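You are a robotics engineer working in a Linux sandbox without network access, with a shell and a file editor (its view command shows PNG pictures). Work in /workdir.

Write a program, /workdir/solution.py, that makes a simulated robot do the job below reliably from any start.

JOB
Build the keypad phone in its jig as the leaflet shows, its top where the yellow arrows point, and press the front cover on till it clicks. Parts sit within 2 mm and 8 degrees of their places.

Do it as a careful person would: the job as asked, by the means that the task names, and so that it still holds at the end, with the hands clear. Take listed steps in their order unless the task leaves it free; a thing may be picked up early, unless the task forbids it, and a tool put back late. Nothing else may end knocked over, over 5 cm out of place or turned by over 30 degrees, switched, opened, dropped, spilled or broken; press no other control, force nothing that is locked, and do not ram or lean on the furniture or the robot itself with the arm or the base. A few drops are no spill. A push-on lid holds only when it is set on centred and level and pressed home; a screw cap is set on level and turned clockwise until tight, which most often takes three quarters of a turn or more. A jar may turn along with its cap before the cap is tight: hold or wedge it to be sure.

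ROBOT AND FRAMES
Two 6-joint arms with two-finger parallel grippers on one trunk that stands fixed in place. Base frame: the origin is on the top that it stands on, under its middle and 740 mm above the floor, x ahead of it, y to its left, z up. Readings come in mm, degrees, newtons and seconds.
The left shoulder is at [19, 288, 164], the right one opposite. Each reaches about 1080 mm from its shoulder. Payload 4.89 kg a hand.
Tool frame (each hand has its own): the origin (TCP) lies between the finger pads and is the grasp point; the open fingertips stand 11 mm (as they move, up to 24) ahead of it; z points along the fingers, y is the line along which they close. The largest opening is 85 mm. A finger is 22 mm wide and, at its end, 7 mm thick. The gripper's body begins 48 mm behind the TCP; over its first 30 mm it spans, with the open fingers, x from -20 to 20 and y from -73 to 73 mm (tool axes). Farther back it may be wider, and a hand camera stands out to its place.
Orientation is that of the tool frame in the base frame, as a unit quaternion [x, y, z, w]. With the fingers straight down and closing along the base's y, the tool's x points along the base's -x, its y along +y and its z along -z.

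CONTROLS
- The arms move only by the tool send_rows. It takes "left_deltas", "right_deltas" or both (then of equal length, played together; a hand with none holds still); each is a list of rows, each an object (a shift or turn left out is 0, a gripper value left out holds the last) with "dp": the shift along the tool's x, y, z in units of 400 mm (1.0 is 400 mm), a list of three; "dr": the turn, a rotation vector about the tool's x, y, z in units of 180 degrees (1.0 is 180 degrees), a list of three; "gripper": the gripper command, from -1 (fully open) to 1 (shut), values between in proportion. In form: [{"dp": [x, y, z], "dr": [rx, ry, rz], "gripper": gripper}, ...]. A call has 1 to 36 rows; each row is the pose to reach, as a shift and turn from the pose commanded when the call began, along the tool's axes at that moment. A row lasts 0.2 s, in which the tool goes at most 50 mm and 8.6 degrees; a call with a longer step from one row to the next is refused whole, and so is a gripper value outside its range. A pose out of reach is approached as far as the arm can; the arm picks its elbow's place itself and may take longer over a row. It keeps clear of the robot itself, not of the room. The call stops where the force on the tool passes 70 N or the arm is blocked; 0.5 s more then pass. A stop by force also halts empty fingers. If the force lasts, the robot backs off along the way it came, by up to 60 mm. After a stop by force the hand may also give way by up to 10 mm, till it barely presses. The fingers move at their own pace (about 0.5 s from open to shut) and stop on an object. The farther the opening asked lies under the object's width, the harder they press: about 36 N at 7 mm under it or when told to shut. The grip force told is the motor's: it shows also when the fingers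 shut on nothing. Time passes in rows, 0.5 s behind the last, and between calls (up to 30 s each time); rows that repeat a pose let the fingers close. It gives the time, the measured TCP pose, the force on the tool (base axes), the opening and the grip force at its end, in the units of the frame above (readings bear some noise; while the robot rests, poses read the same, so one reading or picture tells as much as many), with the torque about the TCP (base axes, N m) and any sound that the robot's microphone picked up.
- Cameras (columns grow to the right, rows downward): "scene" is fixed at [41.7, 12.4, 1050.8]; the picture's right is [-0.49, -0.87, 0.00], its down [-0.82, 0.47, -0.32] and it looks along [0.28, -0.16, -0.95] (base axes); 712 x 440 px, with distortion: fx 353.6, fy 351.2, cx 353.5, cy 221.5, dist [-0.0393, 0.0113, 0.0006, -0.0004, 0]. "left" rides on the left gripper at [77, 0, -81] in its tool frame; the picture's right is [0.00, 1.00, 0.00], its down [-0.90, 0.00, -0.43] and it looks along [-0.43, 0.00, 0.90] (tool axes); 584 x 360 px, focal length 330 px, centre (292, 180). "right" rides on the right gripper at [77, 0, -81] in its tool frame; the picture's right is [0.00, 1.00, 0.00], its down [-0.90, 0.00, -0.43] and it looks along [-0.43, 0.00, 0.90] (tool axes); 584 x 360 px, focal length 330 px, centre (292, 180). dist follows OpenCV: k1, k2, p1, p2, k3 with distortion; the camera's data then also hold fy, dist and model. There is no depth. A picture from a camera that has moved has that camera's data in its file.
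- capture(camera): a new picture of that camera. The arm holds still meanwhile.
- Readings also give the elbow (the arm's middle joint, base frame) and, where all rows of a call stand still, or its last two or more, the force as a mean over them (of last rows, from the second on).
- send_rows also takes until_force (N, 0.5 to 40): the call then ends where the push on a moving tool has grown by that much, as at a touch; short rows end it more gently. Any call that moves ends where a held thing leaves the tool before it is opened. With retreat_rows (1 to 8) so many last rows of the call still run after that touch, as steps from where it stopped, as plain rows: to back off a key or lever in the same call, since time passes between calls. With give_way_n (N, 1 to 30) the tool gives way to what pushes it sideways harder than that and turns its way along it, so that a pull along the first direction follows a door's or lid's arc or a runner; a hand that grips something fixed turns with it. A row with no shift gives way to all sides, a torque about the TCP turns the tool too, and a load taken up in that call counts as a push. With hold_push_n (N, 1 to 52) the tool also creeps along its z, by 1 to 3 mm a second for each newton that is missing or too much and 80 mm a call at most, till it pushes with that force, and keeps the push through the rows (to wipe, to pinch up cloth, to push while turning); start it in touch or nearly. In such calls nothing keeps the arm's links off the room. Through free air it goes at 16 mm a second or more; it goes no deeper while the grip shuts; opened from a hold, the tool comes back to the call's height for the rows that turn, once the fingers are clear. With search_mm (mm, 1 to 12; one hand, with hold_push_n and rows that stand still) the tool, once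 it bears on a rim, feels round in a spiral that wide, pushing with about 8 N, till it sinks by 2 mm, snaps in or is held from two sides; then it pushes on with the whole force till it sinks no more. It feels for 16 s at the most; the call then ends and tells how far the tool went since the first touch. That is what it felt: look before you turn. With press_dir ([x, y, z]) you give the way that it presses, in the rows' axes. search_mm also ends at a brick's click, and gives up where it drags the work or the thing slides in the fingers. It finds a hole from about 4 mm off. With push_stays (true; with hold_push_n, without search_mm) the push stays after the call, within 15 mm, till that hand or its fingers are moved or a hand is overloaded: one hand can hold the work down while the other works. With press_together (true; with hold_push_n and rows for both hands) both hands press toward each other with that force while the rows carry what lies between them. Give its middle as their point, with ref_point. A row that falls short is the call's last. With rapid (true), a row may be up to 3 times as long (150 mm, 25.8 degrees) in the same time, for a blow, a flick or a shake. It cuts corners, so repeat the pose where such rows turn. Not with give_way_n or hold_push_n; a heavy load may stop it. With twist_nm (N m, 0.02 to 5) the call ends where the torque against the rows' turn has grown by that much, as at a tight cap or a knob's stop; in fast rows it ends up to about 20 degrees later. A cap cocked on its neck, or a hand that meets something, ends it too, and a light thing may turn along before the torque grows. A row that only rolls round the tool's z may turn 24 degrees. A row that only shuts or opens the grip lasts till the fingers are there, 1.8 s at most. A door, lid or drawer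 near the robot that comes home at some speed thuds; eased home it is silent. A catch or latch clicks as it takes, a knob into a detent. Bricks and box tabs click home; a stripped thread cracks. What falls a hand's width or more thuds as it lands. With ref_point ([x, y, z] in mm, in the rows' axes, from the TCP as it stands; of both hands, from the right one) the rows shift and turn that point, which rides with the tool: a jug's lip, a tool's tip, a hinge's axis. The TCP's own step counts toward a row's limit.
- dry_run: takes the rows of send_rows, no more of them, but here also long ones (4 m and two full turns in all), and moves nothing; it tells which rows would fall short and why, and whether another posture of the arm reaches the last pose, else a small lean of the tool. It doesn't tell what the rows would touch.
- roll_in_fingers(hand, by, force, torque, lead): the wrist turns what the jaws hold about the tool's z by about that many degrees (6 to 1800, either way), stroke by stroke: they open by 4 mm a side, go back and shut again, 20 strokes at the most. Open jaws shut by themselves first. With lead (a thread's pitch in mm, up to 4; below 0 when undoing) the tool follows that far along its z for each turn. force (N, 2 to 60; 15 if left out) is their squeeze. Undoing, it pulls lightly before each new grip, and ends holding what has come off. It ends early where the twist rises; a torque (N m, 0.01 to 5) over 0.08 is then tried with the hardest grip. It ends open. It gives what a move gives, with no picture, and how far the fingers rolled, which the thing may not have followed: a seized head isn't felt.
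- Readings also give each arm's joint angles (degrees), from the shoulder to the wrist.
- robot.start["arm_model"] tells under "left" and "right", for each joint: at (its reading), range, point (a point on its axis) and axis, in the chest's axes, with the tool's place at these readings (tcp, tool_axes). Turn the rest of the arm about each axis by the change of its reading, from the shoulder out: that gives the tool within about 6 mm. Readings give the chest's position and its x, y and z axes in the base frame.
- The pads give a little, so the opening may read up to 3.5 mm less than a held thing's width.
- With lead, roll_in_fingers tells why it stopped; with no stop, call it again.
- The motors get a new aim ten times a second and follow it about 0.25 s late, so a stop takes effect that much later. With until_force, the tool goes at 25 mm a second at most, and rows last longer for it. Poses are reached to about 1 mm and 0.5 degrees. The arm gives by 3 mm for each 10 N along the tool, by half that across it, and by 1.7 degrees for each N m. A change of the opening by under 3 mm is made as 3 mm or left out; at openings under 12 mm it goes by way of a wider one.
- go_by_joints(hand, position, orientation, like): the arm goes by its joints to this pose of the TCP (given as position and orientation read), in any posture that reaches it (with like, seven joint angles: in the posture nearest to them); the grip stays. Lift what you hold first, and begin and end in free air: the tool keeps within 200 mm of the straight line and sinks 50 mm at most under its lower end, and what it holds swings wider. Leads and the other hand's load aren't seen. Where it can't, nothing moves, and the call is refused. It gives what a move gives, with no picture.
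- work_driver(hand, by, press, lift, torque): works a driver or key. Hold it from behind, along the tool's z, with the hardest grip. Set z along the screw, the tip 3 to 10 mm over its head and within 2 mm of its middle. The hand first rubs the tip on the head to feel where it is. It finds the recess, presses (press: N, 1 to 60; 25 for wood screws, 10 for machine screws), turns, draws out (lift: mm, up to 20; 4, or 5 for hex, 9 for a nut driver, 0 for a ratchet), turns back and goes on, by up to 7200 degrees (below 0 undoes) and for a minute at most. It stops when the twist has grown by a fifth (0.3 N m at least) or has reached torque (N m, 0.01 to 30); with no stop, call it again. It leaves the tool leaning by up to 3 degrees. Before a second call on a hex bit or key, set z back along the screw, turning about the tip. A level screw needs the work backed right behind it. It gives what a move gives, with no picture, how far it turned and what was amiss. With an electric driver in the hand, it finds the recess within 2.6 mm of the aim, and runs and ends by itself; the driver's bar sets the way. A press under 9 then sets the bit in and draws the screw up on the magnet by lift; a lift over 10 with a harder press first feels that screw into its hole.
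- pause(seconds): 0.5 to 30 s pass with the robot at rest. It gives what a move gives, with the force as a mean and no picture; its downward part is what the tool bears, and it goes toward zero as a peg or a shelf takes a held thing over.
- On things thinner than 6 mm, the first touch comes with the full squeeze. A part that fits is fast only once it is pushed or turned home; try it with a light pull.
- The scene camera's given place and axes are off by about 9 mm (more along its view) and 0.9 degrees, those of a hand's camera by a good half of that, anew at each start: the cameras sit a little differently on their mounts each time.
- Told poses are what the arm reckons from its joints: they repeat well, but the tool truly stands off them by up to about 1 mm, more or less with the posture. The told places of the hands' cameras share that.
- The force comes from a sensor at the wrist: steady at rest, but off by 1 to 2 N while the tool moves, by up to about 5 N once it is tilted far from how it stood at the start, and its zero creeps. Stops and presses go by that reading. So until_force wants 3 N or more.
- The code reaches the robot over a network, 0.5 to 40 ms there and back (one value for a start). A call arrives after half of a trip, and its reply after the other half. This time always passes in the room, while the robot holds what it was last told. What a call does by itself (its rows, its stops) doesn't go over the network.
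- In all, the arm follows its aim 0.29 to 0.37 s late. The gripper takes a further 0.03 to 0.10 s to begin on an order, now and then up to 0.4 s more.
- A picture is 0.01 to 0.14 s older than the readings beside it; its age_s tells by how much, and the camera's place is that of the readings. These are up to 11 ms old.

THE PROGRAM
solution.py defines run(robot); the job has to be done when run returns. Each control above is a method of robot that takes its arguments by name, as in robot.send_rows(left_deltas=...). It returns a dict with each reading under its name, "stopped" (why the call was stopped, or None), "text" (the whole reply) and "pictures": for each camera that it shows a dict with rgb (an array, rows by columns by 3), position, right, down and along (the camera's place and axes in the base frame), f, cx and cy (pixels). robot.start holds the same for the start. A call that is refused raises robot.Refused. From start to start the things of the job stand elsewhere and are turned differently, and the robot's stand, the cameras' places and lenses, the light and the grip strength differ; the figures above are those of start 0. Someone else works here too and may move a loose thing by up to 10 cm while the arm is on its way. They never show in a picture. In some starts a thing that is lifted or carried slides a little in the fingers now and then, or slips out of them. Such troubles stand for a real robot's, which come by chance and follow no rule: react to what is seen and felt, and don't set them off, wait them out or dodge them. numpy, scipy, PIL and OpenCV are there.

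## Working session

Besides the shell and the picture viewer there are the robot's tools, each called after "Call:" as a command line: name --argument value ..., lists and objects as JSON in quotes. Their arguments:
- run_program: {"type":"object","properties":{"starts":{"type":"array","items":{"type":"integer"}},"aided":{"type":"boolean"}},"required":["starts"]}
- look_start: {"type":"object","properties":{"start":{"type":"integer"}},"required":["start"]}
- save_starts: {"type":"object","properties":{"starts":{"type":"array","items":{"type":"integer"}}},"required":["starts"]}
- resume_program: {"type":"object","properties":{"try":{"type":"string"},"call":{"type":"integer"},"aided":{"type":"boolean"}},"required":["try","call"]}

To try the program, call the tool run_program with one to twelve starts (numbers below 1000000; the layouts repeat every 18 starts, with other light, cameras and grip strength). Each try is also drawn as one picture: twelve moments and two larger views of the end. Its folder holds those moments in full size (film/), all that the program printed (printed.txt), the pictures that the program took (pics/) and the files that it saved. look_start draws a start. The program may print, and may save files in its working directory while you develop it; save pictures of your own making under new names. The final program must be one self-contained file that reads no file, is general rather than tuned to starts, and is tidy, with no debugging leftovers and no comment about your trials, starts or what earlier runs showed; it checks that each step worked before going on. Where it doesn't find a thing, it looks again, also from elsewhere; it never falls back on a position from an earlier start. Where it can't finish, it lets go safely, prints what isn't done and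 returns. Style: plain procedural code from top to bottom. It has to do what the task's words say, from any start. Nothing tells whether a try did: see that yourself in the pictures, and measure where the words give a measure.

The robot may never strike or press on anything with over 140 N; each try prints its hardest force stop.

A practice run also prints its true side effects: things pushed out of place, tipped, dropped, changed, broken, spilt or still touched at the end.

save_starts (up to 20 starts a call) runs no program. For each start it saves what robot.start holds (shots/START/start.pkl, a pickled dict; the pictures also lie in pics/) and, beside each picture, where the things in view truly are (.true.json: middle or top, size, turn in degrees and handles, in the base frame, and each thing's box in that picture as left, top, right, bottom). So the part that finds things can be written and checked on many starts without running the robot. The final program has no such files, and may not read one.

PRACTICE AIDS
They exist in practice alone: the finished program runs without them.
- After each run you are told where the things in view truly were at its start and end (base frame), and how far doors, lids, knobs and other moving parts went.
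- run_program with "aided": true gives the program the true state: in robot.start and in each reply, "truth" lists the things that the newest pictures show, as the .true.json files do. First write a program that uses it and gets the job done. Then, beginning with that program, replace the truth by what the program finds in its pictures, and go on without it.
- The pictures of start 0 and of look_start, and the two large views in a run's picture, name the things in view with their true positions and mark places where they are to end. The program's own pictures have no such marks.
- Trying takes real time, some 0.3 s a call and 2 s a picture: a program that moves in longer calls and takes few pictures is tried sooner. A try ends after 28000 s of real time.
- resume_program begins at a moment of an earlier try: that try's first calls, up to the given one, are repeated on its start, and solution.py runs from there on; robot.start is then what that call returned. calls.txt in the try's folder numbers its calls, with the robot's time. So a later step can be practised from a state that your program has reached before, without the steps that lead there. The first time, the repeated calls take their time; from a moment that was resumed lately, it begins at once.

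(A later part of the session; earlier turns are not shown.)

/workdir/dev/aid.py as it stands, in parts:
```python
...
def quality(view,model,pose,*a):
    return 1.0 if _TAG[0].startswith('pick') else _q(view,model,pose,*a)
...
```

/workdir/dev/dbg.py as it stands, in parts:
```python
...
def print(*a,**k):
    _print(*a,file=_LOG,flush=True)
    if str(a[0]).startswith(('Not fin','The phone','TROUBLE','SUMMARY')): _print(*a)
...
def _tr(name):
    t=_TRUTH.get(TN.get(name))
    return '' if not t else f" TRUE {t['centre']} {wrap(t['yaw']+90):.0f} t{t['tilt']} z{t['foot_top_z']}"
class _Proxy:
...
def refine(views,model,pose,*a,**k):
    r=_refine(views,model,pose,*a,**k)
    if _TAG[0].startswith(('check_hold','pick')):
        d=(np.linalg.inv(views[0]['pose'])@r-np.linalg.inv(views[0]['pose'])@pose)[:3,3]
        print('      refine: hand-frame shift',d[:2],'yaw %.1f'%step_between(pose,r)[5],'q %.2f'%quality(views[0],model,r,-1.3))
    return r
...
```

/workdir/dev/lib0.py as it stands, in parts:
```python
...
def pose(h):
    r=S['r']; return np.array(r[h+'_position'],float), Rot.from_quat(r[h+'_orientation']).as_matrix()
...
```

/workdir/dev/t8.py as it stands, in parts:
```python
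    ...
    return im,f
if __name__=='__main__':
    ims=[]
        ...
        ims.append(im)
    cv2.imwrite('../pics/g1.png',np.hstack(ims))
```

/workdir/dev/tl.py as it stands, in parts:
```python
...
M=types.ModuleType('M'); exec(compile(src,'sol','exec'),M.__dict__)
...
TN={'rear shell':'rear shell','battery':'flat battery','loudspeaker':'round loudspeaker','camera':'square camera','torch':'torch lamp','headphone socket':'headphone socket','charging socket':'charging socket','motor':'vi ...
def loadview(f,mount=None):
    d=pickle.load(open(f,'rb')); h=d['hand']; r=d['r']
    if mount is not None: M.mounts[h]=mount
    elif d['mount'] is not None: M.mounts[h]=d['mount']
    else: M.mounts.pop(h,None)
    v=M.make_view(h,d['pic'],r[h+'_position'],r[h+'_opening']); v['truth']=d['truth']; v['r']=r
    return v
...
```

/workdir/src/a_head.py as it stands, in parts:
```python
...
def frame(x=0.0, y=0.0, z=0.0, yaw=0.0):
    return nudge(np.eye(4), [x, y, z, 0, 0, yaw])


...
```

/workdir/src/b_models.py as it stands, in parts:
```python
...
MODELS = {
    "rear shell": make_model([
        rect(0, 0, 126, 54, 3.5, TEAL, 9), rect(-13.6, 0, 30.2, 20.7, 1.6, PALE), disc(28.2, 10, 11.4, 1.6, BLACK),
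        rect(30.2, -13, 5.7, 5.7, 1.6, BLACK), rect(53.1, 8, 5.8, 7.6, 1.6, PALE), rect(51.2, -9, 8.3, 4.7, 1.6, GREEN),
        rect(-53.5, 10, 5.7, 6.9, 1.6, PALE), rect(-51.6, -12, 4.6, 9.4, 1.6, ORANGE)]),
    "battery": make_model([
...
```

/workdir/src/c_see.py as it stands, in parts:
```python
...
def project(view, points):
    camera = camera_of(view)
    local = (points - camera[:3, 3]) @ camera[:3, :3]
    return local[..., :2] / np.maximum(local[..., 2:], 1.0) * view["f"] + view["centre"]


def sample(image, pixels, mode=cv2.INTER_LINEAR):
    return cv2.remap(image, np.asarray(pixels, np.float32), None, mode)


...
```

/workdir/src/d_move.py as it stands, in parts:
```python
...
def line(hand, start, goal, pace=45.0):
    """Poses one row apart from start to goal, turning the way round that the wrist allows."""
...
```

```bash
cd /workdir && cut -c1-230 runs/021_start3/log.txt | head -220
```

```text
      ! call 37 {'stopped': 'stopped in row 20 (left hand): the force on the tool changed by as much as '} ([321.9   0.2  45.4]) [[0.0, 0.2, 0.9]]
[38 v1] calibrate ('left', '<321.70 0.19 -0.20 | -0.0 t0.0>', array([-0.7 ,  0.02, -4.14])) 
[56 v10] survey ('left', 6) 
      ! call 90 {'stopped': 'stopped in row 15 (right hand): the force on the tool changed by as much as'} ([321.8   0.3  45.5]) [[-0.2, 0.1, 1.2]]
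[91 v16] calibrate ('right', '<321.54 0.43 -0.10 | 0.3 t0.0>', array([-3.22, -1.16,  1.32])) 
[109 v25] survey ('right', 6) 
[109] ----------- rear shell
[115 v31] examine rear shell guess <208.96 144.17 13.00 | -7.3 t0.0> -> <209.08 144.75 12.82 | -7.3 t0.0>  TRUE [210.0, 144.0, 19.0] -8 t0 z[13.0, 24.0]
[116 v33] choose_grip (<0.00 0.00 19.49 | 0.0 t0.0>, 54.00, True) 
      refine: hand-frame shift [0.   0.14] yaw -0.0 q 1.00
[125 v34] lower err [-0.2   0.3  -0.01] yaw -0.16 F [-0.4, 0.0, 0.7] 
[126 v33] pick <0.32 0.00 -19.68 | 0.0 t0.2> opening 54.0 f 17.4  TRUE [210.0, 144.0, 19.0] -8 t0 z[13.0, 24.0]
      refine: hand-frame shift [ 0.07 -0.01] yaw 0.1 q 0.79
[129 v34] check_hold <0.39 0.00 -19.68 | 0.0 t0.2> opening 54.0 part at <320.16 2.66 36.72 | -0.7 t0.4>  TRUE [321.0, 2.0, 43.0] -1 t1 z[36.0, 49.0]
      ! call 132 {'stopped': 'stopped in row 4 (right hand): the force on the tool changed by as much as '} ([321.3   0.8  42.4]) [[-0.5, -0.1, 1.1]]
[132 v35] lower err [0.07 0.37 1.02] yaw 0.07 F [-0.5, -0.1, 1.1] 
[140 v35] examine rear shell guess <321.54 0.43 21.90 | 0.3 t0.0> -> <321.53 0.74 21.74 | 0.3 t0.0>  TRUE [322.0, 0.0, 28.0] 0 t0 z[22.0, 33.0]
[140 v35] in_place rear shell True err [-0.01  0.31 -0.16  0.    0.    0.  ]  TRUE [322.0, 0.0, 28.0] 0 t0 z[22.0, 33.0]
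      TRUE err rear shell [ 0.46 -0.43 -0.1   0.    0.   -0.27] 0
[140 v31] fit_part =========== rear shell done  TRUE [322.0, 0.0, 28.0] 0 t0 z[22.0, 33.0]
[140] ----------- battery
[147 v37] examine battery guess <201.05 316.79 13.00 | -6.7 t0.0> -> <201.30 316.58 13.19 | -6.8 t0.0>  TRUE [203.0, 317.0, 16.0] -8 t0 z[13.0, 18.0]
      AID used battery
[148 v39] choose_grip (<0.00 0.00 22.74 | 90.0 t0.0>, 50.00, True) 
      refine: hand-frame shift [-0.26  1.42] yaw 0.9 q 1.00
[157 v40] lower err [ 0.44 -0.26 -0.54] yaw 0.23 F [-0.2, -0.4, 1.0] 
[158 v39] pick <0.31 -0.00 -22.40 | -90.0 t0.2> opening 50.0 f 17.9  TRUE [203.0, 317.0, 16.0] -8 t0 z[13.0, 18.0]
      refine: hand-frame shift [-0.12  0.32] yaw 0.1 q 0.80
[161 v40] check_hold <0.19 0.00 -22.40 | -90.0 t0.2> opening 50.0 part at <304.17 1.68 37.70 | -1.5 t0.2>  TRUE [305.0, 1.0, 40.0] -2 t0 z[38.0, 43.0]
      ! call 163 {'stopped': 'stopped in row 4 (right hand): the force on the tool changed by as much as '} ([307.8   0.7  46.6]) [[0.0, 0.3, 1.3]]
[163 v41] lower err [-0.13  0.12  0.9 ] yaw 0.29 F [0.0, 0.3, 1.3] 
[171 v41] examine battery guess <307.93 0.68 23.50 | 0.3 t0.0> -> <307.67 1.21 23.04 | 0.5 t0.0>  TRUE [308.0, 0.0, 26.0] 0 t0 z[24.0, 29.0]
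      AID used battery
[171 v41] in_place battery True err [ 0.07 -0.68  0.3   0.    0.   -0.28]  TRUE [308.0, 0.0, 26.0] 0 t0 z[24.0, 29.0]
      TRUE err battery [ 0.07 -0.68  0.3   0.    0.   -0.28] 0
[171 v37] fit_part =========== battery done  TRUE [308.0, 0.0, 26.0] 0 t0 z[24.0, 29.0]
[171] ----------- loudspeaker
[177 v43] examine loudspeaker guess <268.97 333.68 13.00 | -8.1 t0.0> -> <269.51 333.30 13.15 | -8.0 t0.0>  TRUE [270.0, 333.0, 16.0] -8 t0 z[13.0, 18.0]
[178 v45] choose_grip (<0.00 0.00 25.91 | 0.0 t0.0>, 18.36, True) 
      refine: hand-frame shift [ 0.  -0.1] yaw -0.6 q 1.00
[187 v46] lower err [ 0.11 -0.8   0.69] yaw 0.16 F [0.2, 0.1, 1.0] 
[188 v45] pick <-0.38 0.00 -26.70 | 0.0 t0.3> opening 17.7 f 17.7  TRUE [270.0, 333.0, 16.0] -8 t0 z[13.0, 18.0]
      refine: hand-frame shift [ 0.49 -0.  ] yaw 7.5 q 0.75
[191 v46] check_hold <0.11 0.00 -26.70 | 0.0 t0.3> opening 17.7 part at <347.67 13.10 38.20 | -1.0 t0.3>  TRUE [348.0, 13.0, 41.0] 0 t1 z[38.0, 44.0]
[195 v47] lower err [ 0.29 -0.38  0.4 ] yaw 0.18 F [0.6, -0.3, 2.3] 
[203 v47] examine loudspeaker guess <349.68 10.88 23.50 | 0.3 t0.0> -> <349.77 10.69 23.46 | 0.6 t0.0>  TRUE [350.0, 10.0, 26.0] 2 t0 z[24.0, 29.0]
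[203 v47] in_place loudspeaker True err [ 0.09 -0.19 -0.03  0.    0.    0.34]  TRUE [350.0, 10.0, 26.0] 2 t0 z[24.0, 29.0]
      TRUE err loudspeaker [ 0.32 -0.88  0.3   0.    0.   -0.28] 0
[203 v43] fit_part =========== loudspeaker done  TRUE [350.0, 10.0, 26.0] 2 t0 z[24.0, 29.0]
[203] ----------- camera
[209 v49] examine camera guess <263.60 288.86 13.00 | -7.4 t0.0> -> <263.48 288.77 13.15 | -6.9 t0.0>  TRUE [264.0, 288.0, 16.0] -8 t0 z[13.0, 18.0]
[210 v51] choose_grip (<0.00 0.00 25.99 | 90.0 t0.0>, 10.00, True) 
      refine: hand-frame shift [-0.1  -0.18] yaw -1.0 q 1.00
[216 v52] lower err [ 0.56 -0.04  1.01] yaw 0.17 F [-0.4, 0.0, 0.9] 
[217 v51] pick <0.22 -0.00 -27.10 | -90.0 t0.0> opening 10.1 f 17.6  TRUE [264.0, 288.0, 16.0] -8 t0 z[13.0, 18.0]
      refine: hand-frame shift [0.08 0.03] yaw -0.2 q 0.49
[220 v52] check_hold <0.30 0.00 -27.10 | -90.0 t0.0> opening 10.1 part at <349.00 -10.76 37.60 | -1.1 t0.2>  TRUE [350.0, -11.0, 41.0] -1 t1 z[38.0, 43.0]
[226 v53] lower err [ 0.41  0.73 -0.1 ] yaw -0.12 F [-0.6, -0.2, 2.7] 
[234 v53] examine camera guess <351.79 -12.11 23.50 | 0.3 t0.0> -> <352.11 -11.77 23.65 | -0.8 t0.0>  TRUE [353.0, -12.0, 26.0] 0 t0 z[24.0, 29.0]
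[234 v53] in_place camera True err [ 0.33  0.34  0.15  0.    0.   -1.05]  TRUE [353.0, -12.0, 26.0] 0 t0 z[24.0, 29.0]
      TRUE err camera [ 1.21  0.11  0.3   0.    0.   -0.28] 0
[234 v49] fit_part =========== camera done  TRUE [353.0, -12.0, 26.0] 0 t0 z[24.0, 29.0]
[234] ----------- torch
[240 v55] examine torch guess <309.16 177.49 13.00 | -11.6 t0.0> -> <309.30 176.81 13.13 | -7.7 t0.0>  TRUE [310.0, 176.0, 16.0] -8 t0 z[13.0, 18.0]
[241 v57] choose_grip (<0.00 -3.00 25.98 | 90.0 t0.0>, 9.00, True) 
      refine: hand-frame shift [ 0.02 -0.07] yaw -0.4 q 1.00
[250 v58] lower err [0.46 0.65 1.02] yaw 0.06 F [-0.2, 0.3, 0.8] 
[251 v57] pick <2.19 0.00 -26.80 | -90.0 t0.0> opening 8.7 f 19.1  TRUE [310.0, 176.0, 16.0] -8 t0 z[13.0, 18.0]
      refine: hand-frame shift [0.48 0.21] yaw 3.4 q 0.74
[254 v58] check_hold <2.67 0.00 -26.80 | -90.0 t0.0> opening 8.7 part at <372.44 9.99 37.70 | -1.0 t0.0>  TRUE [373.0, 10.0, 41.0] -1 t1 z[38.0, 43.0]
[256 v59] lower err [ 0.   -0.01  0.4 ] yaw -0.12 F [-0.8, 0.1, 4.3] 
[264 v59] examine torch guess <374.59 9.00 23.50 | 0.3 t0.0> -> <374.56 9.34 23.23 | 0.1 t0.0>  TRUE [375.0, 9.0, 26.0] 0 t0 z[24.0, 29.0]
[264 v59] in_place torch True err [-0.03  0.34 -0.27  0.    0.   -0.22]  TRUE [375.0, 9.0, 26.0] 0 t0 z[24.0, 29.0]
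      TRUE err torch [ 0.41 -0.    0.3   0.    0.   -0.28] 0
[264 v55] fit_part =========== torch done  TRUE [375.0, 9.0, 26.0] 0 t0 z[24.0, 29.0]
[264] ----------- headphone socket
[270 v61] examine headphone socket guess <315.51 226.61 13.00 | -8.4 t0.0> -> <315.86 226.60 12.37 | -9.2 t0.0>  TRUE [317.0, 226.0, 16.0] -8 t0 z[13.0, 18.0]
      AID used headphone socket
[271 v63] choose_grip (<0.00 -2.00 25.99 | 90.0 t0.0>, 14.00, True) 
      refine: hand-frame shift [0.03 1.17] yaw -1.8 q 1.00
[276 v64] lower err [-0.11  0.36  0.41] yaw 0.01 F [-0.5, 0.4, 0.9] 
[277 v63] pick <1.42 0.00 -26.21 | -90.0 t0.3> opening 14.1 f 17.1  TRUE [317.0, 226.0, 16.0] -8 t0 z[13.0, 18.0]
      refine: hand-frame shift [0.03 0.21] yaw -1.3 q 0.76
[280 v64] check_hold <1.45 0.00 -26.21 | -90.0 t0.3> opening 14.1 part at <371.73 -6.57 38.00 | -0.6 t0.3>  TRUE [372.0, -7.0, 41.0] 0 t0 z[38.0, 44.0]
[285 v65] lower err [0.62 0.38 1.3 ] yaw -0.11 F [-1.8, -0.9, 5.1] 
[293 v65] examine headphone socket guess <372.77 -8.01 23.50 | 0.3 t0.0> -> <373.05 -8.16 23.98 | -0.1 t0.0>  TRUE [374.0, -8.0, 26.0] 0 t0 z[24.0, 29.0]
[293 v65] in_place headphone socket True err [ 0.28 -0.15  0.48  0.    0.   -0.42]  TRUE [374.0, -8.0, 26.0] 0 t0 z[24.0, 29.0]
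      TRUE err headphone socket [ 1.23  0.    0.3   0.    0.   -0.28] 0
[293 v61] fit_part =========== headphone socket done  TRUE [374.0, -8.0, 26.0] 0 t0 z[24.0, 29.0]
[293] ----------- charging socket
[299 v67] examine charging socket guess <321.82 276.56 13.00 | -5.8 t0.0> -> <322.39 276.54 12.18 | -3.7 t0.0>  TRUE [323.0, 275.0, 16.0] -8 t0 z[13.0, 18.0]
      AID used charging socket
[300 v69] choose_grip (<0.00 0.00 25.98 | 90.0 t0.0>, 9.00, True) 
      refine: hand-frame shift [-2.31  0.65] yaw -0.8 q 1.00
[305 v70] lower err [0.1  0.2  0.52] yaw -0.11 F [-0.2, 0.2, 0.9] 
[306 v69] pick <-0.17 -0.00 -26.60 | -90.0 t0.1> opening 9.1 f 18.8  TRUE [323.0, 275.0, 16.0] -8 t0 z[13.0, 18.0]
      refine: hand-frame shift [-0.74  0.13] yaw -12.9 q 0.21
[309 v70] check_hold <-0.92 0.00 -26.60 | -90.0 t0.1> opening 9.1 part at <265.28 11.59 37.00 | -1.0 t0.2>  TRUE [266.0, 12.0, 40.0] -1 t1 z[37.0, 43.0]
      ! call 315 {'stopped': 'stopped in row 4 (right hand): the force on the tool changed by as much as '} ([267.4  10.5  51.2]) [[0.1, 0.2, 1.5]]
[315 v71] lower err [-0.58 -0.19  1.3 ] yaw 0.21 F [0.1, 0.2, 1.5] 
[323 v71] examine charging socket guess <267.98 10.48 23.50 | 0.3 t0.0> -> <267.77 11.30 22.81 | 2.4 t0.0>  TRUE [268.0, 10.0, 26.0] 0 t0 z[24.0, 29.0]
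      AID used charging socket
[323 v71] in_place charging socket True err [ 0.02 -0.48  0.3   0.    0.   -0.28]  TRUE [268.0, 10.0, 26.0] 0 t0 z[24.0, 29.0]
      TRUE err charging socket [ 0.02 -0.48  0.3   0.    0.   -0.28] 0
[323 v67] fit_part =========== charging socket done  TRUE [268.0, 10.0, 26.0] 0 t0 z[24.0, 29.0]
[323] ----------- motor
[329 v73] examine motor guess <328.97 325.13 13.00 | -7.3 t0.0> -> <328.80 325.18 13.07 | -7.3 t0.0>  TRUE [330.0, 325.0, 16.0] -8 t0 z[13.0, 18.0]
[330 v75] choose_grip (<0.00 0.00 25.95 | 90.0 t0.0>, 7.00, True) 
      refine: hand-frame shift [ 0.13 -0.13] yaw 0.4 q 1.00
[335 v76] lower err [0.05 0.01 0.56] yaw 0.18 F [-0.1, 0.4, 1.0] 
[336 v75] pick <-0.12 -0.00 -26.50 | -90.0 t0.2> opening 7.2 f 23.5  TRUE [330.0, 325.0, 16.0] -8 t0 z[13.0, 18.0]
      refine: hand-frame shift [0.23 0.04] yaw 1.2 q 0.42
[339 v76] check_hold <0.10 0.00 -26.50 | -90.0 t0.2> opening 6.8 part at <268.43 -10.33 39.10 | -0.8 t0.5>  TRUE [269.0, -11.0, 42.0] -1 t1 z[39.0, 45.0]
[345 v77] lower err [0.42 0.29 1.2 ] yaw 0.21 F [-0.2, 0.5, 2.8] 
[353 v77] examine motor guess <269.98 -11.51 23.50 | 0.3 t0.0> -> <268.92 -11.28 23.21 | 0.3 t0.0>  TRUE [269.0, -12.0, 26.0] 0 t0 z[24.0, 29.0]
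[353 v77] in_place motor True err [-1.06  0.24 -0.29  0.    0.    0.01]  TRUE [269.0, -12.0, 26.0] 0 t0 z[24.0, 29.0]
      TRUE err motor [-0.99 -0.49  0.3   0.    0.   -0.28] 0
[353 v73] fit_part =========== motor done  TRUE [269.0, -12.0, 26.0] 0 t0 z[24.0, 29.0]
[353] ----------- main board
[359 v79] examine main board guess <219.24 223.84 13.00 | -7.4 t0.0> -> <219.72 223.92 12.56 | -7.3 t0.0>  TRUE [221.0, 224.0, 14.0] -8 t0 z[13.0, 16.0]
      AID used main board
[360 v81] choose_grip (<0.00 0.00 19.51 | 0.0 t0.0>, 49.00, True) 
      refine: hand-frame shift [-1.28 -0.18] yaw 0.7 q 1.00
[369 v82] lower err [ 0.4  -0.22 -0.81] yaw 0.17 F [-0.1, 0.1, 0.6] 
[370 v81] pick <-0.49 0.00 -18.90 | 0.0 t0.2> opening 49.2 f 17.1  TRUE [221.0, 224.0, 14.0] -8 t0 z[13.0, 16.0]
      refine: hand-frame shift [ 0.2  -0.05] yaw -0.1 q 0.76
[373 v82] check_hold <-0.30 0.00 -18.90 | 0.0 t0.2> opening 49.2 part at <318.98 1.97 42.70 | -0.8 t0.1>  TRUE [320.0, 2.0, 44.0] -1 t0 z[43.0, 46.0]
[375 v83] lower err [0.35 0.26 0.6 ] yaw -0.05 F [0.1, -0.3, 1.0] 
[383 v83] examine main board guess <321.53 0.74 29.20 | 0.3 t0.0> -> <321.75 1.19 29.46 | 0.1 t0.0>  TRUE [322.0, 1.0, 31.0] 0 t0 z[29.0, 32.0]
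[383 v83] in_place main board True err [ 0.23  0.44  0.27  0.    0.   -0.17]  TRUE [322.0, 1.0, 31.0] 0 t0 z[29.0, 32.0]
      TRUE err main board [ 0.48  0.26 -0.4   0.    0.   -0.28] 0
[383 v79] fit_part =========== main board done  TRUE [322.0, 1.0, 31.0] 0 t0 z[29.0, 32.0]
[383] ----------- display
[393 v85] examine display guess <184.29 -202.42 13.00 | -6.7 t0.0> -> <183.89 -202.59 12.84 | -6.7 t0.0>  TRUE [185.0, -203.0, 15.0] -7 t0 z[13.0, 17.0]
[394 v87] choose_grip (<0.00 0.00 23.80 | 0.0 t0.0>, 38.00, True) 
      refine: hand-frame shift [0.1  0.09] yaw 0.0 q 1.00
[401 v88] lower err [ 0.3   0.22 -0.29] yaw 0.03 F [0.1, 0.3, 0.4] 
[402 v87] pick <-0.27 0.00 -23.50 | 0.0 t0.0> opening 38.0 f 17.9  TRUE [185.0, -203.0, 15.0] -7 t0 z[13.0, 17.0]
      refine: hand-frame shift [0.1  0.05] yaw -0.1 q 0.62
[405 v88] check_hold <-0.17 0.00 -23.50 | 0.0 t0.0> opening 38.0 part at <347.52 1.30 45.40 | -1.5 t0.3>  TRUE [348.0, 1.0, 48.0] -1 t2 z[45.0, 50.0]
      ! call 411 {'stopped': 'stopped in row 4 (left hand): the force on the tool changed by as much as w'} ([345.8   0.6  54.7]) [[0.1, 0.1, -0.1]]
[411 v89] lower err [ 0.41 -0.27  1.1 ] yaw -0.16 F [0.1, 0.1, -0.1] 
[419 v89] examine display guess <345.22 0.87 30.30 | -0.2 t0.0> -> <344.95 0.79 30.21 | 0.3 t0.0>  TRUE [346.0, 0.0, 32.0] 0 t0 z[31.0, 34.0]
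      AID used display
[419 v89] in_place display True err [ 0.78 -0.87  0.5   0.    0.    0.18]  TRUE [346.0, 0.0, 32.0] 0 t0 z[31.0, 34.0]
      TRUE err display [ 0.78 -0.87  0.5   0.    0.    0.18] 0
[419 v85] fit_part =========== display done  TRUE [346.0, 0.0, 32.0] 0 t0 z[31.0, 34.0]
[419] ----------- earpiece
[425 v91] examine earpiece guess <251.52 -273.24 13.00 | -6.4 t0.0> -> <251.89 -273.15 11.38 | -7.5 t0.0>  TRUE [252.0, -273.0, 15.0] -7 t0 z[13.0, 17.0]
      AID used earpiece
[426 v93] choose_grip (<4.50 0.00 25.29 | 0.0 t0.0>, 14.00, True) 
      refine: hand-frame shift [-0.79 -0.04] yaw 3.6 q 1.00
[433 v94] lower err [ 0.3  -0.2  -0.09] yaw -0.29 F [-0.1, -0.5, 0.5] 
[434 v93] pick <-4.71 0.00 -25.32 | 0.0 t0.2> opening 14.4 f 17.3  TRUE [252.0, -273.0, 15.0] -7 t0 z[13.0, 17.0]
      refine: hand-frame shift [0.36 0.03] yaw -2.5 q 0.82
[437 v94] check_hold <-4.35 0.00 -25.32 | 0.0 t0.2> opening 14.4 part at <376.84 2.39 44.29 | -1.1 t0.3>  TRUE [377.0, 2.0, 47.0] -4 t0 z[45.0, 49.0]
[443 v95] lower err [-0.63  0.14  0.6 ] yaw -0.16 F [0.1, 0.3, 2.8] 
[451 v95] examine earpiece guess <376.22 0.77 30.30 | -0.2 t0.0> -> <375.73 1.47 29.73 | -0.0 t0.0>  TRUE [376.0, 1.0, 32.0] 0 t0 z[31.0, 34.0]
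[451 v95] in_place earpiece True err [-0.49  0.7  -0.57  0.    0.    0.15]  TRUE [376.0, 1.0, 32.0] 0 t0 z[31.0, 34.0]
      TRUE err earpiece [-0.22  0.23  0.5   0.    0.    0.18] 0
[451 v91] fit_part =========== earpiece done  TRUE [376.0, 1.0, 32.0] 0 t0 z[31.0, 34.0]
[451] ----------- call key strip
[457 v97] examine call key strip guess <177.74 -263.82 13.00 | -6.5 t0.0> -> <176.63 -264.10 12.36 | -6.8 t0.0>  TRUE [177.0, -265.0, 16.0] -7 t0 z[13.0, 19.0]
[458 v99] choose_grip (<-2.00 0.00 25.89 | 0.0 t0.0>, 34.40, True) 
      refine: hand-frame shift [-0.04  0.32] yaw -0.0 q 1.00
[465 v100] lower err [0.25 0.44 0.45] yaw 0.30 F [-0.4, -0.2, 0.1] 
[466 v99] pick <1.86 0.00 -26.53 | 0.0 t0.1> opening 35.1 f 14.8  TRUE [177.0, -265.0, 16.0] -7 t0 z[13.0, 19.0]
      refine: hand-frame shift [0.71 0.01] yaw -2.8 q 0.57
[469 v100] check_hold <2.57 0.00 -26.53 | 0.0 t0.1> opening 35.1 part at <313.25 1.39 44.47 | -1.6 t0.2>  TRUE [314.0, 2.0, 49.0] -2 t3 z[45.0, 53.0]
[472 v101] lower err [-0.62 -0.18 -0.03] yaw -0.05 F [-0.4, -0.3, 1.0] 
[480 v101] examine call key strip guess <311.42 0.98 30.30 | -0.2 t0.0> -> <311.18 0.64 30.56 | -0.5 t0.0>  TRUE [312.0, 0.0, 34.0] 0 t0 z[31.0, 37.0]
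[480 v101] in_place call key strip True err [-0.24 -0.34  0.26  0.    0.   -0.32]  TRUE [312.0, 0.0, 34.0] 0 t0 z[31.0, 37.0]
      TRUE err call key strip [ 0.58 -0.98  0.5   0.    0.    0.18] 0
[480 v97] fit_part =========== call key strip done  TRUE [312.0, 0.0, 34.0] 0 t0 z[31.0, 37.0]
[480] ----------- keypad
[486 v103] examine keypad guess <258.71 -211.57 13.00 | -6.8 t0.0> -> <259.05 -211.47 12.91 | -6.6 t0.0>  TRUE [259.0, -212.0, 16.0] -7 t0 z[13.0, 19.0]
[487 v105] choose_grip (<-5.00 0.00 25.89 | 0.0 t0.0>, 34.40, True) 
      refine: hand-frame shift [0.43 0.01] yaw -0.1 q 1.00
[496 v106] lower err [ 0.49 -0.26 -0.19] yaw 0.03 F [-0.3, -0.2, -0.3] 
[497 v105] pick <4.43 0.00 -25.81 | 0.0 t0.1> opening 34.4 f 15.1  TRUE [259.0, -212.0, 16.0] -7 t0 z[13.0, 19.0]
      refine: hand-frame shift [ 0.28 -0.02] yaw -1.3 q 0.65
[500 v106] check_hold <4.71 0.00 -25.81 | 0.0 t0.1> opening 34.4 part at <286.48 2.18 43.60 | -1.6 t0.2>  TRUE [286.0, 2.0, 47.0] -2 t3 z[43.0, 52.0]
[502 v107] lower err [ 0.04 -0.08  0.7 ] yaw 0.18 F [-0.4, 0.8, 2.9] 
[510 v107] examine keypad guess <283.42 1.07 30.30 | -0.2 t0.0> -> <282.92 1.15 31.69 | 0.1 t0.0>  TRUE [283.0, 1.0, 34.0] 0 t2 z[31.0, 38.0]
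[510 v107] in_place keypad True err [-0.5   0.08  1.39  0.    0.    0.25]  TRUE [283.0, 1.0, 34.0] 0 t2 z[31.0, 38.0]
      TRUE err keypad [-0.42 -0.07  0.5   0.    0.    0.18] 2
[511 v109] choose_grip (<-5.00 0.00 25.89 | 0.0 t0.0>, 34.40, True) 
      refine: hand-frame shift [-0.02 -0.14] yaw 0.2 q 1.00
[516 v110] lower err [-0.1   0.21  0.53] yaw -0.11 F [0.0, -0.1, -0.2] 
[517 v109] pick <5.00 0.00 -26.04 | 0.0 t0.2> opening 34.0 f 14.4  TRUE [283.0, 1.0, 34.0] 0 t2 z[31.0, 38.0]
      refine: hand-frame shift [-0.41  0.21] yaw 0.0 q 0.53
[520 v110] check_hold <4.59 0.00 -26.04 | 0.0 t0.2> opening 34.0 part at <285.95 2.47 43.17 | -0.9 t0.2>  TRUE [286.0, 2.0, 45.0] -1 t1 z[42.0, 49.0]
      ! call 525 {'stopped': 'stopped in row 3 (left hand): the force on the tool changed by as much as w'} ([278.8   0.8  58.3]) [[-0.4, -0.2, 0.2]]
[525 v111] lower err [ 0.07 -0.28  2.19] yaw -0.16 F [-0.4, -0.2, 0.2] 
[533 v111] examine keypad guess <283.42 1.07 30.30 | -0.2 t0.0> -> <283.74 0.89 30.91 | -0.4 t0.0>  TRUE [284.0, 1.0, 34.0] 0 t0 z[31.0, 37.0]
[533 v111] in_place keypad True err [ 0.32 -0.17  0.62  0.    0.   -0.2 ]  TRUE [284.0, 1.0, 34.0] 0 t0 z[31.0, 37.0]
      TRUE err keypad [ 0.58 -0.06  0.5   0.    0.    0.18] 0
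[533 v103] fit_part =========== keypad done  TRUE [284.0, 1.0, 34.0] 0 t0 z[31.0, 37.0]
[533] ----------- front cover
[540 v113] examine front cover guess <294.89 -111.78 5.00 | 169.4 t0.0> -> <294.39 -112.00 4.00 | 169.3 t0.0>  TRUE [295.0, -112.0, 10.0] 169 t0 z[5.0, 16.0]
[541 v115] choose_grip (<0.00 0.00 24.69 | 0.0 t0.0>, 54.00, True) 
      refine: hand-frame shift [ 0.13 -0.14] yaw 0.1 q 1.00
[550 v116] lower err [ 0.11  0.64 -0.19] yaw -0.25 F [-0.2, -0.1, -0.1] 
[551 v115] pick <0.02 0.00 -24.60 | 0.0 t0.0> opening 54.0 f 17.7  TRUE [295.0, -112.0, 10.0] 169 t0 z[5.0, 16.0]
      refine: hand-frame shift [0.25 0.01] yaw 0.4 q 0.00
[555 v116] check_hold None opening 54.0 part at <323.42 1.95 39.60 | -1.3 t0.1>  TRUE [323.0, 2.0, 46.0] -1 t0 z[40.0, 51.0]
[561 v117] lower err [ 0.12 -0.6   0.8 ] yaw -0.34 F [0.3, -0.7, 1.1] 
[569 v117] examine front cover guess <321.69 0.50 25.30 | -0.0 t0.0> -> <321.77 0.17 26.41 | -0.0 t0.0>  TRUE [322.0, 0.0, 32.0] 0 t0 z[27.0, 37.0]
[569 v117] in_place front cover True err [ 0.08 -0.33  1.11  0.    0.    0.  ]  TRUE [322.0, 0.0, 32.0] 0 t0 z[27.0, 37.0]
      TRUE err front cover [ 0.31 -0.5   1.5   0.    0.    0.01] 0
[569 v113] fit_part =========== front cover done  TRUE [322.0, 0.0, 32.0] 0 t0 z[27.0, 37.0]
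      ! call 571 {'stopped': 'stopped in row 8 (left hand): the force on the tool changed by as much as w'} ([321.7  -0.1  59.3]) [[-0.3, -0.2, 1.2]]
      ! call 572 {'heard': 'snap'} ([322.2  -0.9  57.9]) [[-4.2, 3.3, 30.4]]
Not finished: the front cover did not click. Still to be fitted: []
      ! call 574 {'stopped': 'stopped in row 3 (left hand): the held thing left the tool; the commanded p'} ([322.1   0.1 112.2]) [[-0.4, 0.3, -0.6]]
```

View /workdir/start0/pics/000_scene.png

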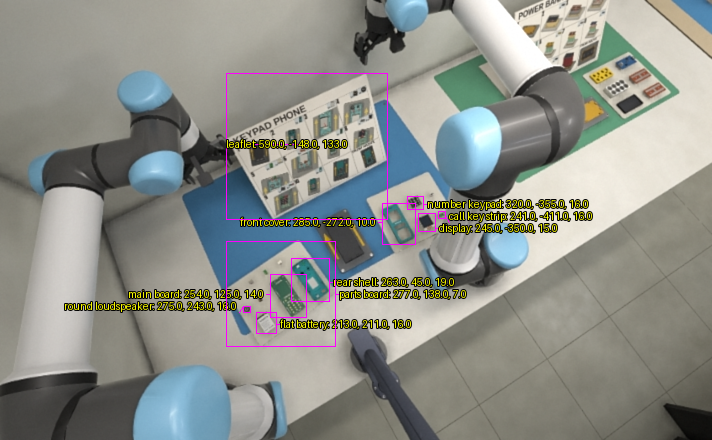

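```bash
cd /workdir && for s in 0 6 17; do echo "== $s"; awk '/----------- display/,/----------- call key/' runs/021_start$s/log.txt | cut -c1-210 | head -60; done
```

```text
== 0
[378] ----------- display
[388 v85] examine display guess <243.90 -348.18 13.00 | -3.9 t0.0> -> <243.91 -349.71 12.28 | -3.8 t0.0>  TRUE [245.0, -350.0, 15.0] -4 t0 z[13.0, 17.0]
[389 v87] choose_grip (<0.00 0.00 23.80 | 0.0 t0.0>, 38.00, True) 
      refine: hand-frame shift [ 0.19 -0.04] yaw -0.2 q 1.00
[398 v88] lower err [-0.3  -0.94  0.82] yaw -0.10 F [0.2, 0.4, 0.3] 
[401 v87] pick None opening 36.4 f 0.2  TRUE [245.0, -350.0, 15.0] -4 t0 z[13.0, 17.0]
[407 v88] examine display guess <243.91 -349.71 12.28 | -3.8 t0.0> -> <244.25 -346.55 12.01 | -3.8 t0.0>  TRUE [245.0, -346.0, 15.0] -4 t0 z[13.0, 17.0]
[408 v90] choose_grip (<0.00 0.00 23.80 | 0.0 t0.0>, 38.00, True) 
      refine: hand-frame shift [-0.05 -0.13] yaw 0.1 q 1.00
[413 v91] lower err [ 0.11 -0.02  0.79] yaw 0.20 F [-0.2, 0.9, 0.4] 
[416 v90] pick None opening 36.4 f 0.1  TRUE [245.0, -346.0, 15.0] -4 t0 z[13.0, 17.0]
[422 v91] examine display guess <244.25 -346.55 12.01 | -3.8 t0.0> -> <244.49 -344.46 12.11 | -3.2 t0.0>  TRUE [246.0, -344.0, 15.0] -3 t0 z[13.0, 17.0]
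      AID used display
[423 v93] choose_grip (<0.00 0.00 23.80 | 0.0 t0.0>, 38.00, True) 
      refine: hand-frame shift [-1.56 -0.72] yaw -0.1 q 1.00
[432 v94] lower err [-0.3   0.02 -0.59] yaw 0.33 F [0.3, 1.1, 0.2] 
[433 v93] pick <0.48 0.00 -23.30 | 0.0 t0.2> opening 38.1 f 21.3  TRUE [246.0, -344.0, 15.0] -3 t0 z[13.0, 17.0]
      refine: hand-frame shift [0.05 0.01] yaw 0.2 q 0.62
[436 v94] check_hold <0.54 0.00 -23.30 | 0.0 t0.2> opening 38.1 part at <346.29 -99.82 44.80 | -1.3 t0.2>  TRUE [348.0, -100.0, 47.0] -1 t0 z[45.0, 49.0]
      ! call 439 {'stopped': 'stopped in row 4 (left hand): the force on the tool changed by as much as w'} ([ 343.1 -100.4   54.2]) [[-0.3, 0.5, 1.7]]
[439 v95] lower err [-0.47  0.05  1.2 ] yaw 0.25 F [-0.3, 0.5, 1.7] 
[447 v95] examine display guess <344.02 -100.45 29.90 | -0.0 t0.0> -> <343.90 -100.36 30.03 | 0.2 t0.0>  TRUE [345.0, -100.0, 32.0] 0 t0 z[31.0, 34.0]
      AID used display
[447 v95] in_place display True err [0.98 0.45 0.9  0.   0.   0.02]  TRUE [345.0, -100.0, 32.0] 0 t0 z[31.0, 34.0]
      TRUE err display [0.98 0.45 0.9  0.   0.   0.02] 0
[447 v85] fit_part =========== display done  TRUE [345.0, -100.0, 32.0] 0 t0 z[31.0, 34.0]
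[447] ----------- earpiece
[453 v97] examine earpiece guess <315.03 -415.31 13.00 | -2.6 t0.0> -> <315.06 -416.85 11.54 | -3.5 t0.0>  TRUE [316.0, -416.0, 15.0] -4 t0 z[13.0, 17.0]
      AID used earpiece
[454 v99] choose_grip (<4.50 0.00 25.29 | 0.0 t0.0>, 14.00, True) 
      refine: hand-frame shift [-1.33 -0.88] yaw -0.7 q 1.00
[463 v100] lower err [ 0.22 -0.17 -0.09] yaw 0.01 F [-0.2, 1.4, 0.6] 
[466 v99] pick None opening 12.9 f 0.1  TRUE [316.0, -416.0, 15.0] -4 t0 z[13.0, 17.0]
[472 v100] examine earpiece guess <316.00 -416.00 12.80 | -4.0 t0.0> -> None  TRUE [317.0, -408.0, 11.0] -4 t49 z[5.0, 18.0]
      AID used earpiece
[473 v102] choose_grip (<4.50 0.00 25.29 | 0.0 t0.0>, 14.00, True) 
      refine: hand-frame shift [-0.83  0.4 ] yaw -0.8 q 1.00
      ! call 479 {'stopped': 'stopped in row 3 (left hand): the force on the tool changed by as much as w'} ([ 320.3 -408.8   35.9]) [[-0.1, 1.3, 1.5]]
[479 v103] lower err [-0.4  -0.89  5.81] yaw 0.07 F [-0.1, 1.3, 1.5] 
[481 v102] pick None opening 25.5 f 0.1  TRUE [317.0, -408.0, 11.0] -4 t49 z[5.0, 18.0]
[487 v103] examine earpiece guess <317.00 -408.00 4.80 | -4.0 t0.0> -> None  TRUE [317.0, -408.0, 11.0] -4 t49 z[5.0, 18.0]
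      AID used earpiece
[488 v105] choose_grip (<4.50 0.00 25.29 | 0.0 t0.0>, 14.00, True) 
      refine: hand-frame shift [ 0.2  -0.42] yaw 23.8 q 1.00
      ! call 497 {'stopped': 'stopped in row 3 (left hand): the force on the tool changed by as much as w'} ([ 321.  -407.2   34.7]) [[0.0, 0.9, 0.7]]
[497 v106] lower err [-0.39 -0.29  4.61] yaw 0.08 F [0.0, 0.9, 0.7] 
[499 v105] pick None opening 26.2 f 0.1  TRUE [317.0, -408.0, 11.0] -4 t49 z[5.0, 18.0]
[505 v106] examine earpiece guess <317.00 -408.00 4.80 | -4.0 t0.0> -> None  TRUE [316.0, -408.0, 11.0] -4 t49 z[5.0, 18.0]
      AID used earpiece
[506 v108] choose_grip (<4.50 0.00 25.29 | 0.0 t0.0>, 14.00, True) 
      refine: hand-frame shift [-0.49  0.94] yaw -1.9 q 1.00
      ! call 511 {'stopped': 'stopped in row 3 (left hand): the force on the tool changed by as much as w'} ([ 320.2 -408.1   36.2]) [[-0.2, 1.6, 1.4]]
[511 v109] lower err [ 0.13 -0.62  6.11] yaw -0.07 F [-0.2, 1.6, 1.4] 
[513 v108] pick None opening 26.2 f 0.0  TRUE [316.0, -408.0, 11.0] -4 t49 z[5.0, 18.0]
[519 v109] examine earpiece guess <316.00 -408.00 4.80 | -4.0 t0.0> -> None  TRUE [316.0, -408.0, 11.0] -4 t49 z[5.0, 18.0]
      AID used earpiece
Not finished: the earpiece could not be seated. Still to be fitted: ['earpiece', 'call key strip', 'keypad', 'front cover']
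== 6
[395] ----------- display
[405 v85] examine display guess <262.40 -352.69 13.00 | 17.5 t0.0> -> <261.77 -352.89 12.87 | 17.5 t0.0>  TRUE [262.0, -353.0, 15.0] 18 t0 z[13.0, 17.0]
[406 v87] choose_grip (<0.00 0.00 23.80 | 0.0 t0.0>, 38.00, True) 
      refine: hand-frame shift [ 0.19 -0.15] yaw -0.2 q 1.00
[415 v88] lower err [ 0.21 -0.03  0.93] yaw -0.07 F [-0.4, 0.1, 0.7] 
[418 v87] pick None opening 36.8 f 0.1  TRUE [262.0, -353.0, 15.0] 18 t0 z[13.0, 17.0]
[424 v88] examine display guess <261.77 -352.89 12.87 | 17.5 t0.0> -> <262.06 -352.69 12.23 | 17.3 t0.0>  TRUE [262.0, -353.0, 15.0] 17 t0 z[13.0, 17.0]
[425 v90] choose_grip (<0.00 0.00 23.80 | 0.0 t0.0>, 38.00, True) 
      refine: hand-frame shift [-0.22 -0.08] yaw -0.1 q 1.00
[433 v91] lower err [ 0.03 -0.57 -0.23] yaw -0.03 F [-0.1, 0.0, 0.7] 
[434 v90] pick <0.24 0.00 -23.77 | 0.0 t0.2> opening 38.0 f 25.2  TRUE [262.0, -353.0, 15.0] 17 t0 z[13.0, 17.0]
      refine: hand-frame shift [0.06 0.06] yaw 0.6 q 0.49
[437 v91] check_hold <0.30 0.00 -23.77 | 0.0 t0.2> opening 38.0 part at <344.84 -97.71 44.53 | -0.8 t0.2>  TRUE [345.0, -98.0, 47.0] -1 t1 z[45.0, 49.0]
[442 v92] lower err [0.27 0.13 0.54] yaw 0.09 F [-0.3, 0.1, 1.4] 
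[450 v92] examine display guess <344.16 -99.23 30.50 | 0.1 t0.0> -> <343.83 -99.05 30.65 | 0.0 t0.0>  TRUE [344.0, -99.0, 32.0] 0 t0 z[31.0, 34.0]
[450 v92] in_place display True err [-0.33  0.17  0.15  0.    0.   -0.11]  TRUE [344.0, -99.0, 32.0] 0 t0 z[31.0, 34.0]
      TRUE err display [-0.16  0.23  0.3   0.    0.   -0.14] 0
[450 v85] fit_part =========== display done  TRUE [344.0, -99.0, 32.0] 0 t0 z[31.0, 34.0]
[450] ----------- earpiece
[456 v94] examine earpiece guess <352.05 -389.25 13.00 | 17.6 t0.0> -> <351.80 -389.46 12.95 | 18.1 t0.0>  TRUE [352.0, -390.0, 15.0] 18 t0 z[13.0, 17.0]
[457 v96] choose_grip (<4.50 0.00 25.29 | 0.0 t0.0>, 14.00, True) 
      refine: hand-frame shift [ 0.09 -0.31] yaw -1.0 q 1.00
[462 v97] lower err [ 0.22 -0.19 -0.44] yaw 0.14 F [-0.1, -0.1, 0.8] 
[463 v96] pick <-4.62 0.00 -24.85 | 0.0 t0.1> opening 14.0 f 27.7  TRUE [352.0, -390.0, 15.0] 18 t0 z[13.0, 17.0]
      refine: hand-frame shift [ 0.26 -0.08] yaw 0.5 q 0.84
[466 v97] check_hold <-4.37 0.00 -24.85 | 0.0 t0.1> opening 14.0 part at <377.78 -97.05 45.45 | -1.3 t0.3>  TRUE [378.0, -97.0, 47.0] -1 t1 z[45.0, 49.0]
[472 v98] lower err [-0.51 -0.56  0.75] yaw 0.09 F [0.1, -0.1, 3.3] 
[480 v98] examine earpiece guess <375.16 -99.15 30.50 | 0.1 t0.0> -> <375.11 -99.66 30.21 | 0.1 t0.0>  TRUE [375.0, -100.0, 32.0] 0 t0 z[31.0, 34.0]
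[480 v98] in_place earpiece True err [-0.05 -0.51 -0.28  0.    0.   -0.05]  TRUE [375.0, -100.0, 32.0] 0 t0 z[31.0, 34.0]
      TRUE err earpiece [-0.16 -0.85  0.3   0.    0.   -0.14] 0
[480 v94] fit_part =========== earpiece done  TRUE [375.0, -100.0, 32.0] 0 t0 z[31.0, 34.0]
[480] ----------- call key strip
== 17
[386] ----------- display
[396 v85] examine display guess <156.02 -216.58 13.00 | -12.7 t0.0> -> <155.30 -216.35 12.87 | -12.7 t0.0>  TRUE [156.0, -216.0, 15.0] -13 t0 z[13.0, 17.0]
[397 v87] choose_grip (<0.00 0.00 23.80 | 0.0 t0.0>, 38.00, True) 
      refine: hand-frame shift [-0.09 -0.16] yaw -0.0 q 1.00
[402 v88] lower err [ 0.23 -0.12  0.33] yaw -0.13 F [0.1, -0.3, 0.1] 
[405 v87] pick None opening 35.6 f 0.0  TRUE [156.0, -216.0, 15.0] -13 t0 z[13.0, 17.0]
[411 v88] examine display guess <155.30 -216.35 12.87 | -12.7 t0.0> -> <157.34 -208.15 12.56 | -13.2 t0.0>  TRUE [158.0, -208.0, 15.0] -13 t0 z[13.0, 17.0]
[412 v90] choose_grip (<0.00 0.00 23.80 | 0.0 t0.0>, 38.00, True) 
      refine: hand-frame shift [ 0.28 -0.17] yaw 0.1 q 1.00
[418 v91] lower err [-0.17 -0.01 -0.06] yaw -0.00 F [0.6, -0.6, 0.3] 
[419 v90] pick <0.16 0.00 -23.84 | 0.0 t0.0> opening 38.0 f 17.5  TRUE [158.0, -208.0, 15.0] -13 t0 z[13.0, 17.0]
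      refine: hand-frame shift [-0.5  -0.16] yaw -0.2 q 0.64
[422 v91] check_hold <-0.34 0.00 -23.84 | 0.0 t0.0> opening 38.0 part at <347.26 0.65 43.86 | -1.0 t0.3>  TRUE [347.0, 1.0, 46.0] -1 t1 z[44.0, 48.0]
[424 v92] lower err [ 0.3  -0.14  0.97] yaw -0.20 F [-0.2, -0.3, 3.4] 
[432 v92] examine display guess <345.16 -1.06 30.50 | 0.2 t0.0> -> <345.29 -1.47 31.12 | -0.0 t0.0>  TRUE [346.0, -1.0, 33.0] 0 t2 z[31.0, 36.0]
[432 v92] in_place display True err [ 0.13 -0.41  0.62  0.    0.   -0.22]  TRUE [346.0, -1.0, 33.0] 0 t2 z[31.0, 36.0]
      TRUE err display [ 0.84  0.05  0.3   0.    0.   -0.2 ] 2
[433 v94] choose_grip (<0.00 0.00 23.80 | 0.0 t0.0>, 38.00, True) 
      refine: hand-frame shift [-0.14  0.19] yaw -0.2 q 1.00
[442 v95] lower err [-0.15 -0.02 -0.02] yaw -0.12 F [0.0, -0.6, 0.5] 
[443 v94] pick <0.15 0.00 -23.78 | 0.0 t0.0> opening 38.0 f 17.5  TRUE [346.0, -1.0, 33.0] 0 t2 z[31.0, 36.0]
      refine: hand-frame shift [-0.31 -0.19] yaw -0.0 q 0.57
[446 v95] check_hold <-0.15 0.00 -23.78 | 0.0 t0.0> opening 38.0 part at <346.75 0.30 44.82 | -0.9 t0.0>  TRUE [347.0, 1.0, 47.0] -1 t2 z[44.0, 49.0]
[448 v96] lower err [ 0.29 -0.14  0.72] yaw 0.03 F [0.0, -0.4, 2.9] 
[456 v96] examine display guess <345.16 -1.06 30.50 | 0.2 t0.0> -> <345.80 -1.16 31.18 | 0.5 t0.0>  TRUE [346.0, -1.0, 33.0] 0 t2 z[31.0, 36.0]
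[456 v96] in_place display True err [ 0.64 -0.11  0.68  0.    0.    0.29]  TRUE [346.0, -1.0, 33.0] 0 t2 z[31.0, 36.0]
      TRUE err display [ 0.84  0.05  0.3   0.    0.   -0.2 ] 2
[457 v98] choose_grip (<0.00 0.00 23.80 | 0.0 t0.0>, 38.00, True) 
      refine: hand-frame shift [-0.25  0.05] yaw -0.1 q 1.00
[462 v99] lower err [-0.25 -0.09 -0.28] yaw 0.15 F [0.1, -0.8, 0.1] 
[463 v98] pick <0.25 0.00 -23.52 | 0.0 t0.0> opening 38.0 f 17.8  TRUE [346.0, -1.0, 33.0] 0 t2 z[31.0, 36.0]
      refine: hand-frame shift [-0.26 -0.19] yaw -0.1 q 0.56
[466 v99] check_hold <-0.01 0.00 -23.52 | 0.0 t0.0> opening 38.0 part at <347.05 0.30 44.68 | -1.0 t0.0>  TRUE [348.0, 1.0, 46.0] -1 t2 z[44.0, 49.0]
      ! call 470 {'stopped': 'stopped in row 4 (left hand): the force on the tool changed by as much as w'} ([345.   -0.8  54.8]) [[0.3, -0.8, 0.4]]
[470 v100] lower err [-0.16  0.26  0.98] yaw -0.09 F [0.3, -0.8, 0.4] 
[478 v100] examine display guess <345.16 -1.06 30.50 | 0.2 t0.0> -> <345.43 -1.06 30.78 | 0.3 t0.0>  TRUE [346.0, -1.0, 33.0] 0 t2 z[31.0, 36.0]
[478 v100] in_place display True err [ 0.27 -0.    0.28  0.    0.    0.05]  TRUE [346.0, -1.0, 33.0] 0 t2 z[31.0, 36.0]
      TRUE err display [ 0.84  0.05  0.3   0.    0.   -0.2 ] 2
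Not finished: the display could not be seated. Still to be fitted: ['display', 'earpiece', 'call key strip', 'keypad', 'front cover']
```

```bash
cd /workdir/dev && cat > t11.py <<'E1'
# average rectified views of a part: t11.py out part z scale pattern...
from tl import *
import re
def true_pose(v,name):
    t={t['name']:t for t in v['truth'] or []}.get(TN[name])
    if not t: return None,None
    return M.frame(*t['centre'][:2],t['foot_top_z'][0]-.2,t['yaw']+90),t
def rect_img(v,pose,z,x0,x1,y0,y1,sc):
    xs=np.arange(x1,x0,-1/sc); ys=np.arange(y1,y0,-1/sc)
    Y,X=np.meshgrid(ys,xs)
    P=np.dstack([X,Y,np.full(X.shape,z)])
    px=M.project(v,P@pose[:3,:3].T+pose[:3,3])
    return M.sample(v['rgb'],px,cv2.INTER_CUBIC),M.sample(v['free'],px,cv2.INTER_NEAREST).astype(np.float32)
def average(files,name,z,box,sc,minq=0.6):
    acc=0;w=0;n=0
    for f in files:
        v=loadview(f); g,t=true_pose(v,name)
        if g is None or t['tilt']>1: continue
        p=M.refine([v],M.MODELS[name],g)
        if M.quality(v,M.MODELS[name],p)<minq: continue
        im,fr=rect_img(v,p,z,*box,sc)
        im=im/np.median(im[fr>0])*100
        acc=acc+im*fr[...,None]; w=w+fr[...,None]; n+=1
    print(name,n,'views')
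    return acc/np.maximum(w,1e-6)
def ticks(im,box,sc,step=5):
    im=np.clip(im,0,255).astype(np.uint8)[:,:,::-1].copy()
    x0,x1,y0,y1=box
    for x in range(int(np.ceil(x0)),int(x1)+1):
        r=int(round((x1-x)*sc)); cv2.line(im,(0,r),(9 if x%step==0 else 4,r),(0,255,255),1)
        if x%step==0: cv2.putText(im,str(x),(10,r+4),0,0.35,(0,255,255),1)
    for y in range(int(np.ceil(y0)),int(y1)+1):
        c=int(round((y1-y)*sc)); cv2.line(im,(c,0),(c,9 if y%step==0 else 4),(0,255,255),1)
        if y%step==0: cv2.putText(im,str(y),(c-8,20),0,0.35,(0,255,255),1)
    return im
if __name__=='__main__':
    box=(-66,66,-30,30); sc=10
    fs=sorted(glob.glob('../runs/02[01]*/v*_examine-rear_shell.pkl')+glob.glob('../runs/02[01]*/v*_pick-rear_shell.pkl'))
    a=average(fs,'rear shell',3.4,box,sc)
    fs=sorted(glob.glob('../runs/02[01]*/v*_examine-main_board.pkl')+glob.glob('../runs/02[01]*/v*_pick-main_board.pkl'))
    b=average(fs,'main board',3.0,box,sc)
    def sharp(a): return a+1.2*(a-cv2.GaussianBlur(a,(0,0),4))
    cv2.imwrite('../pics/g1.png',np.hstack([ticks(sharp(a)*1.2,box,sc),ticks(sharp(b)*1.3,box,sc)]))
E1
python3 t11.py
```

```text
rear shell 50 views
main board 25 views
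```

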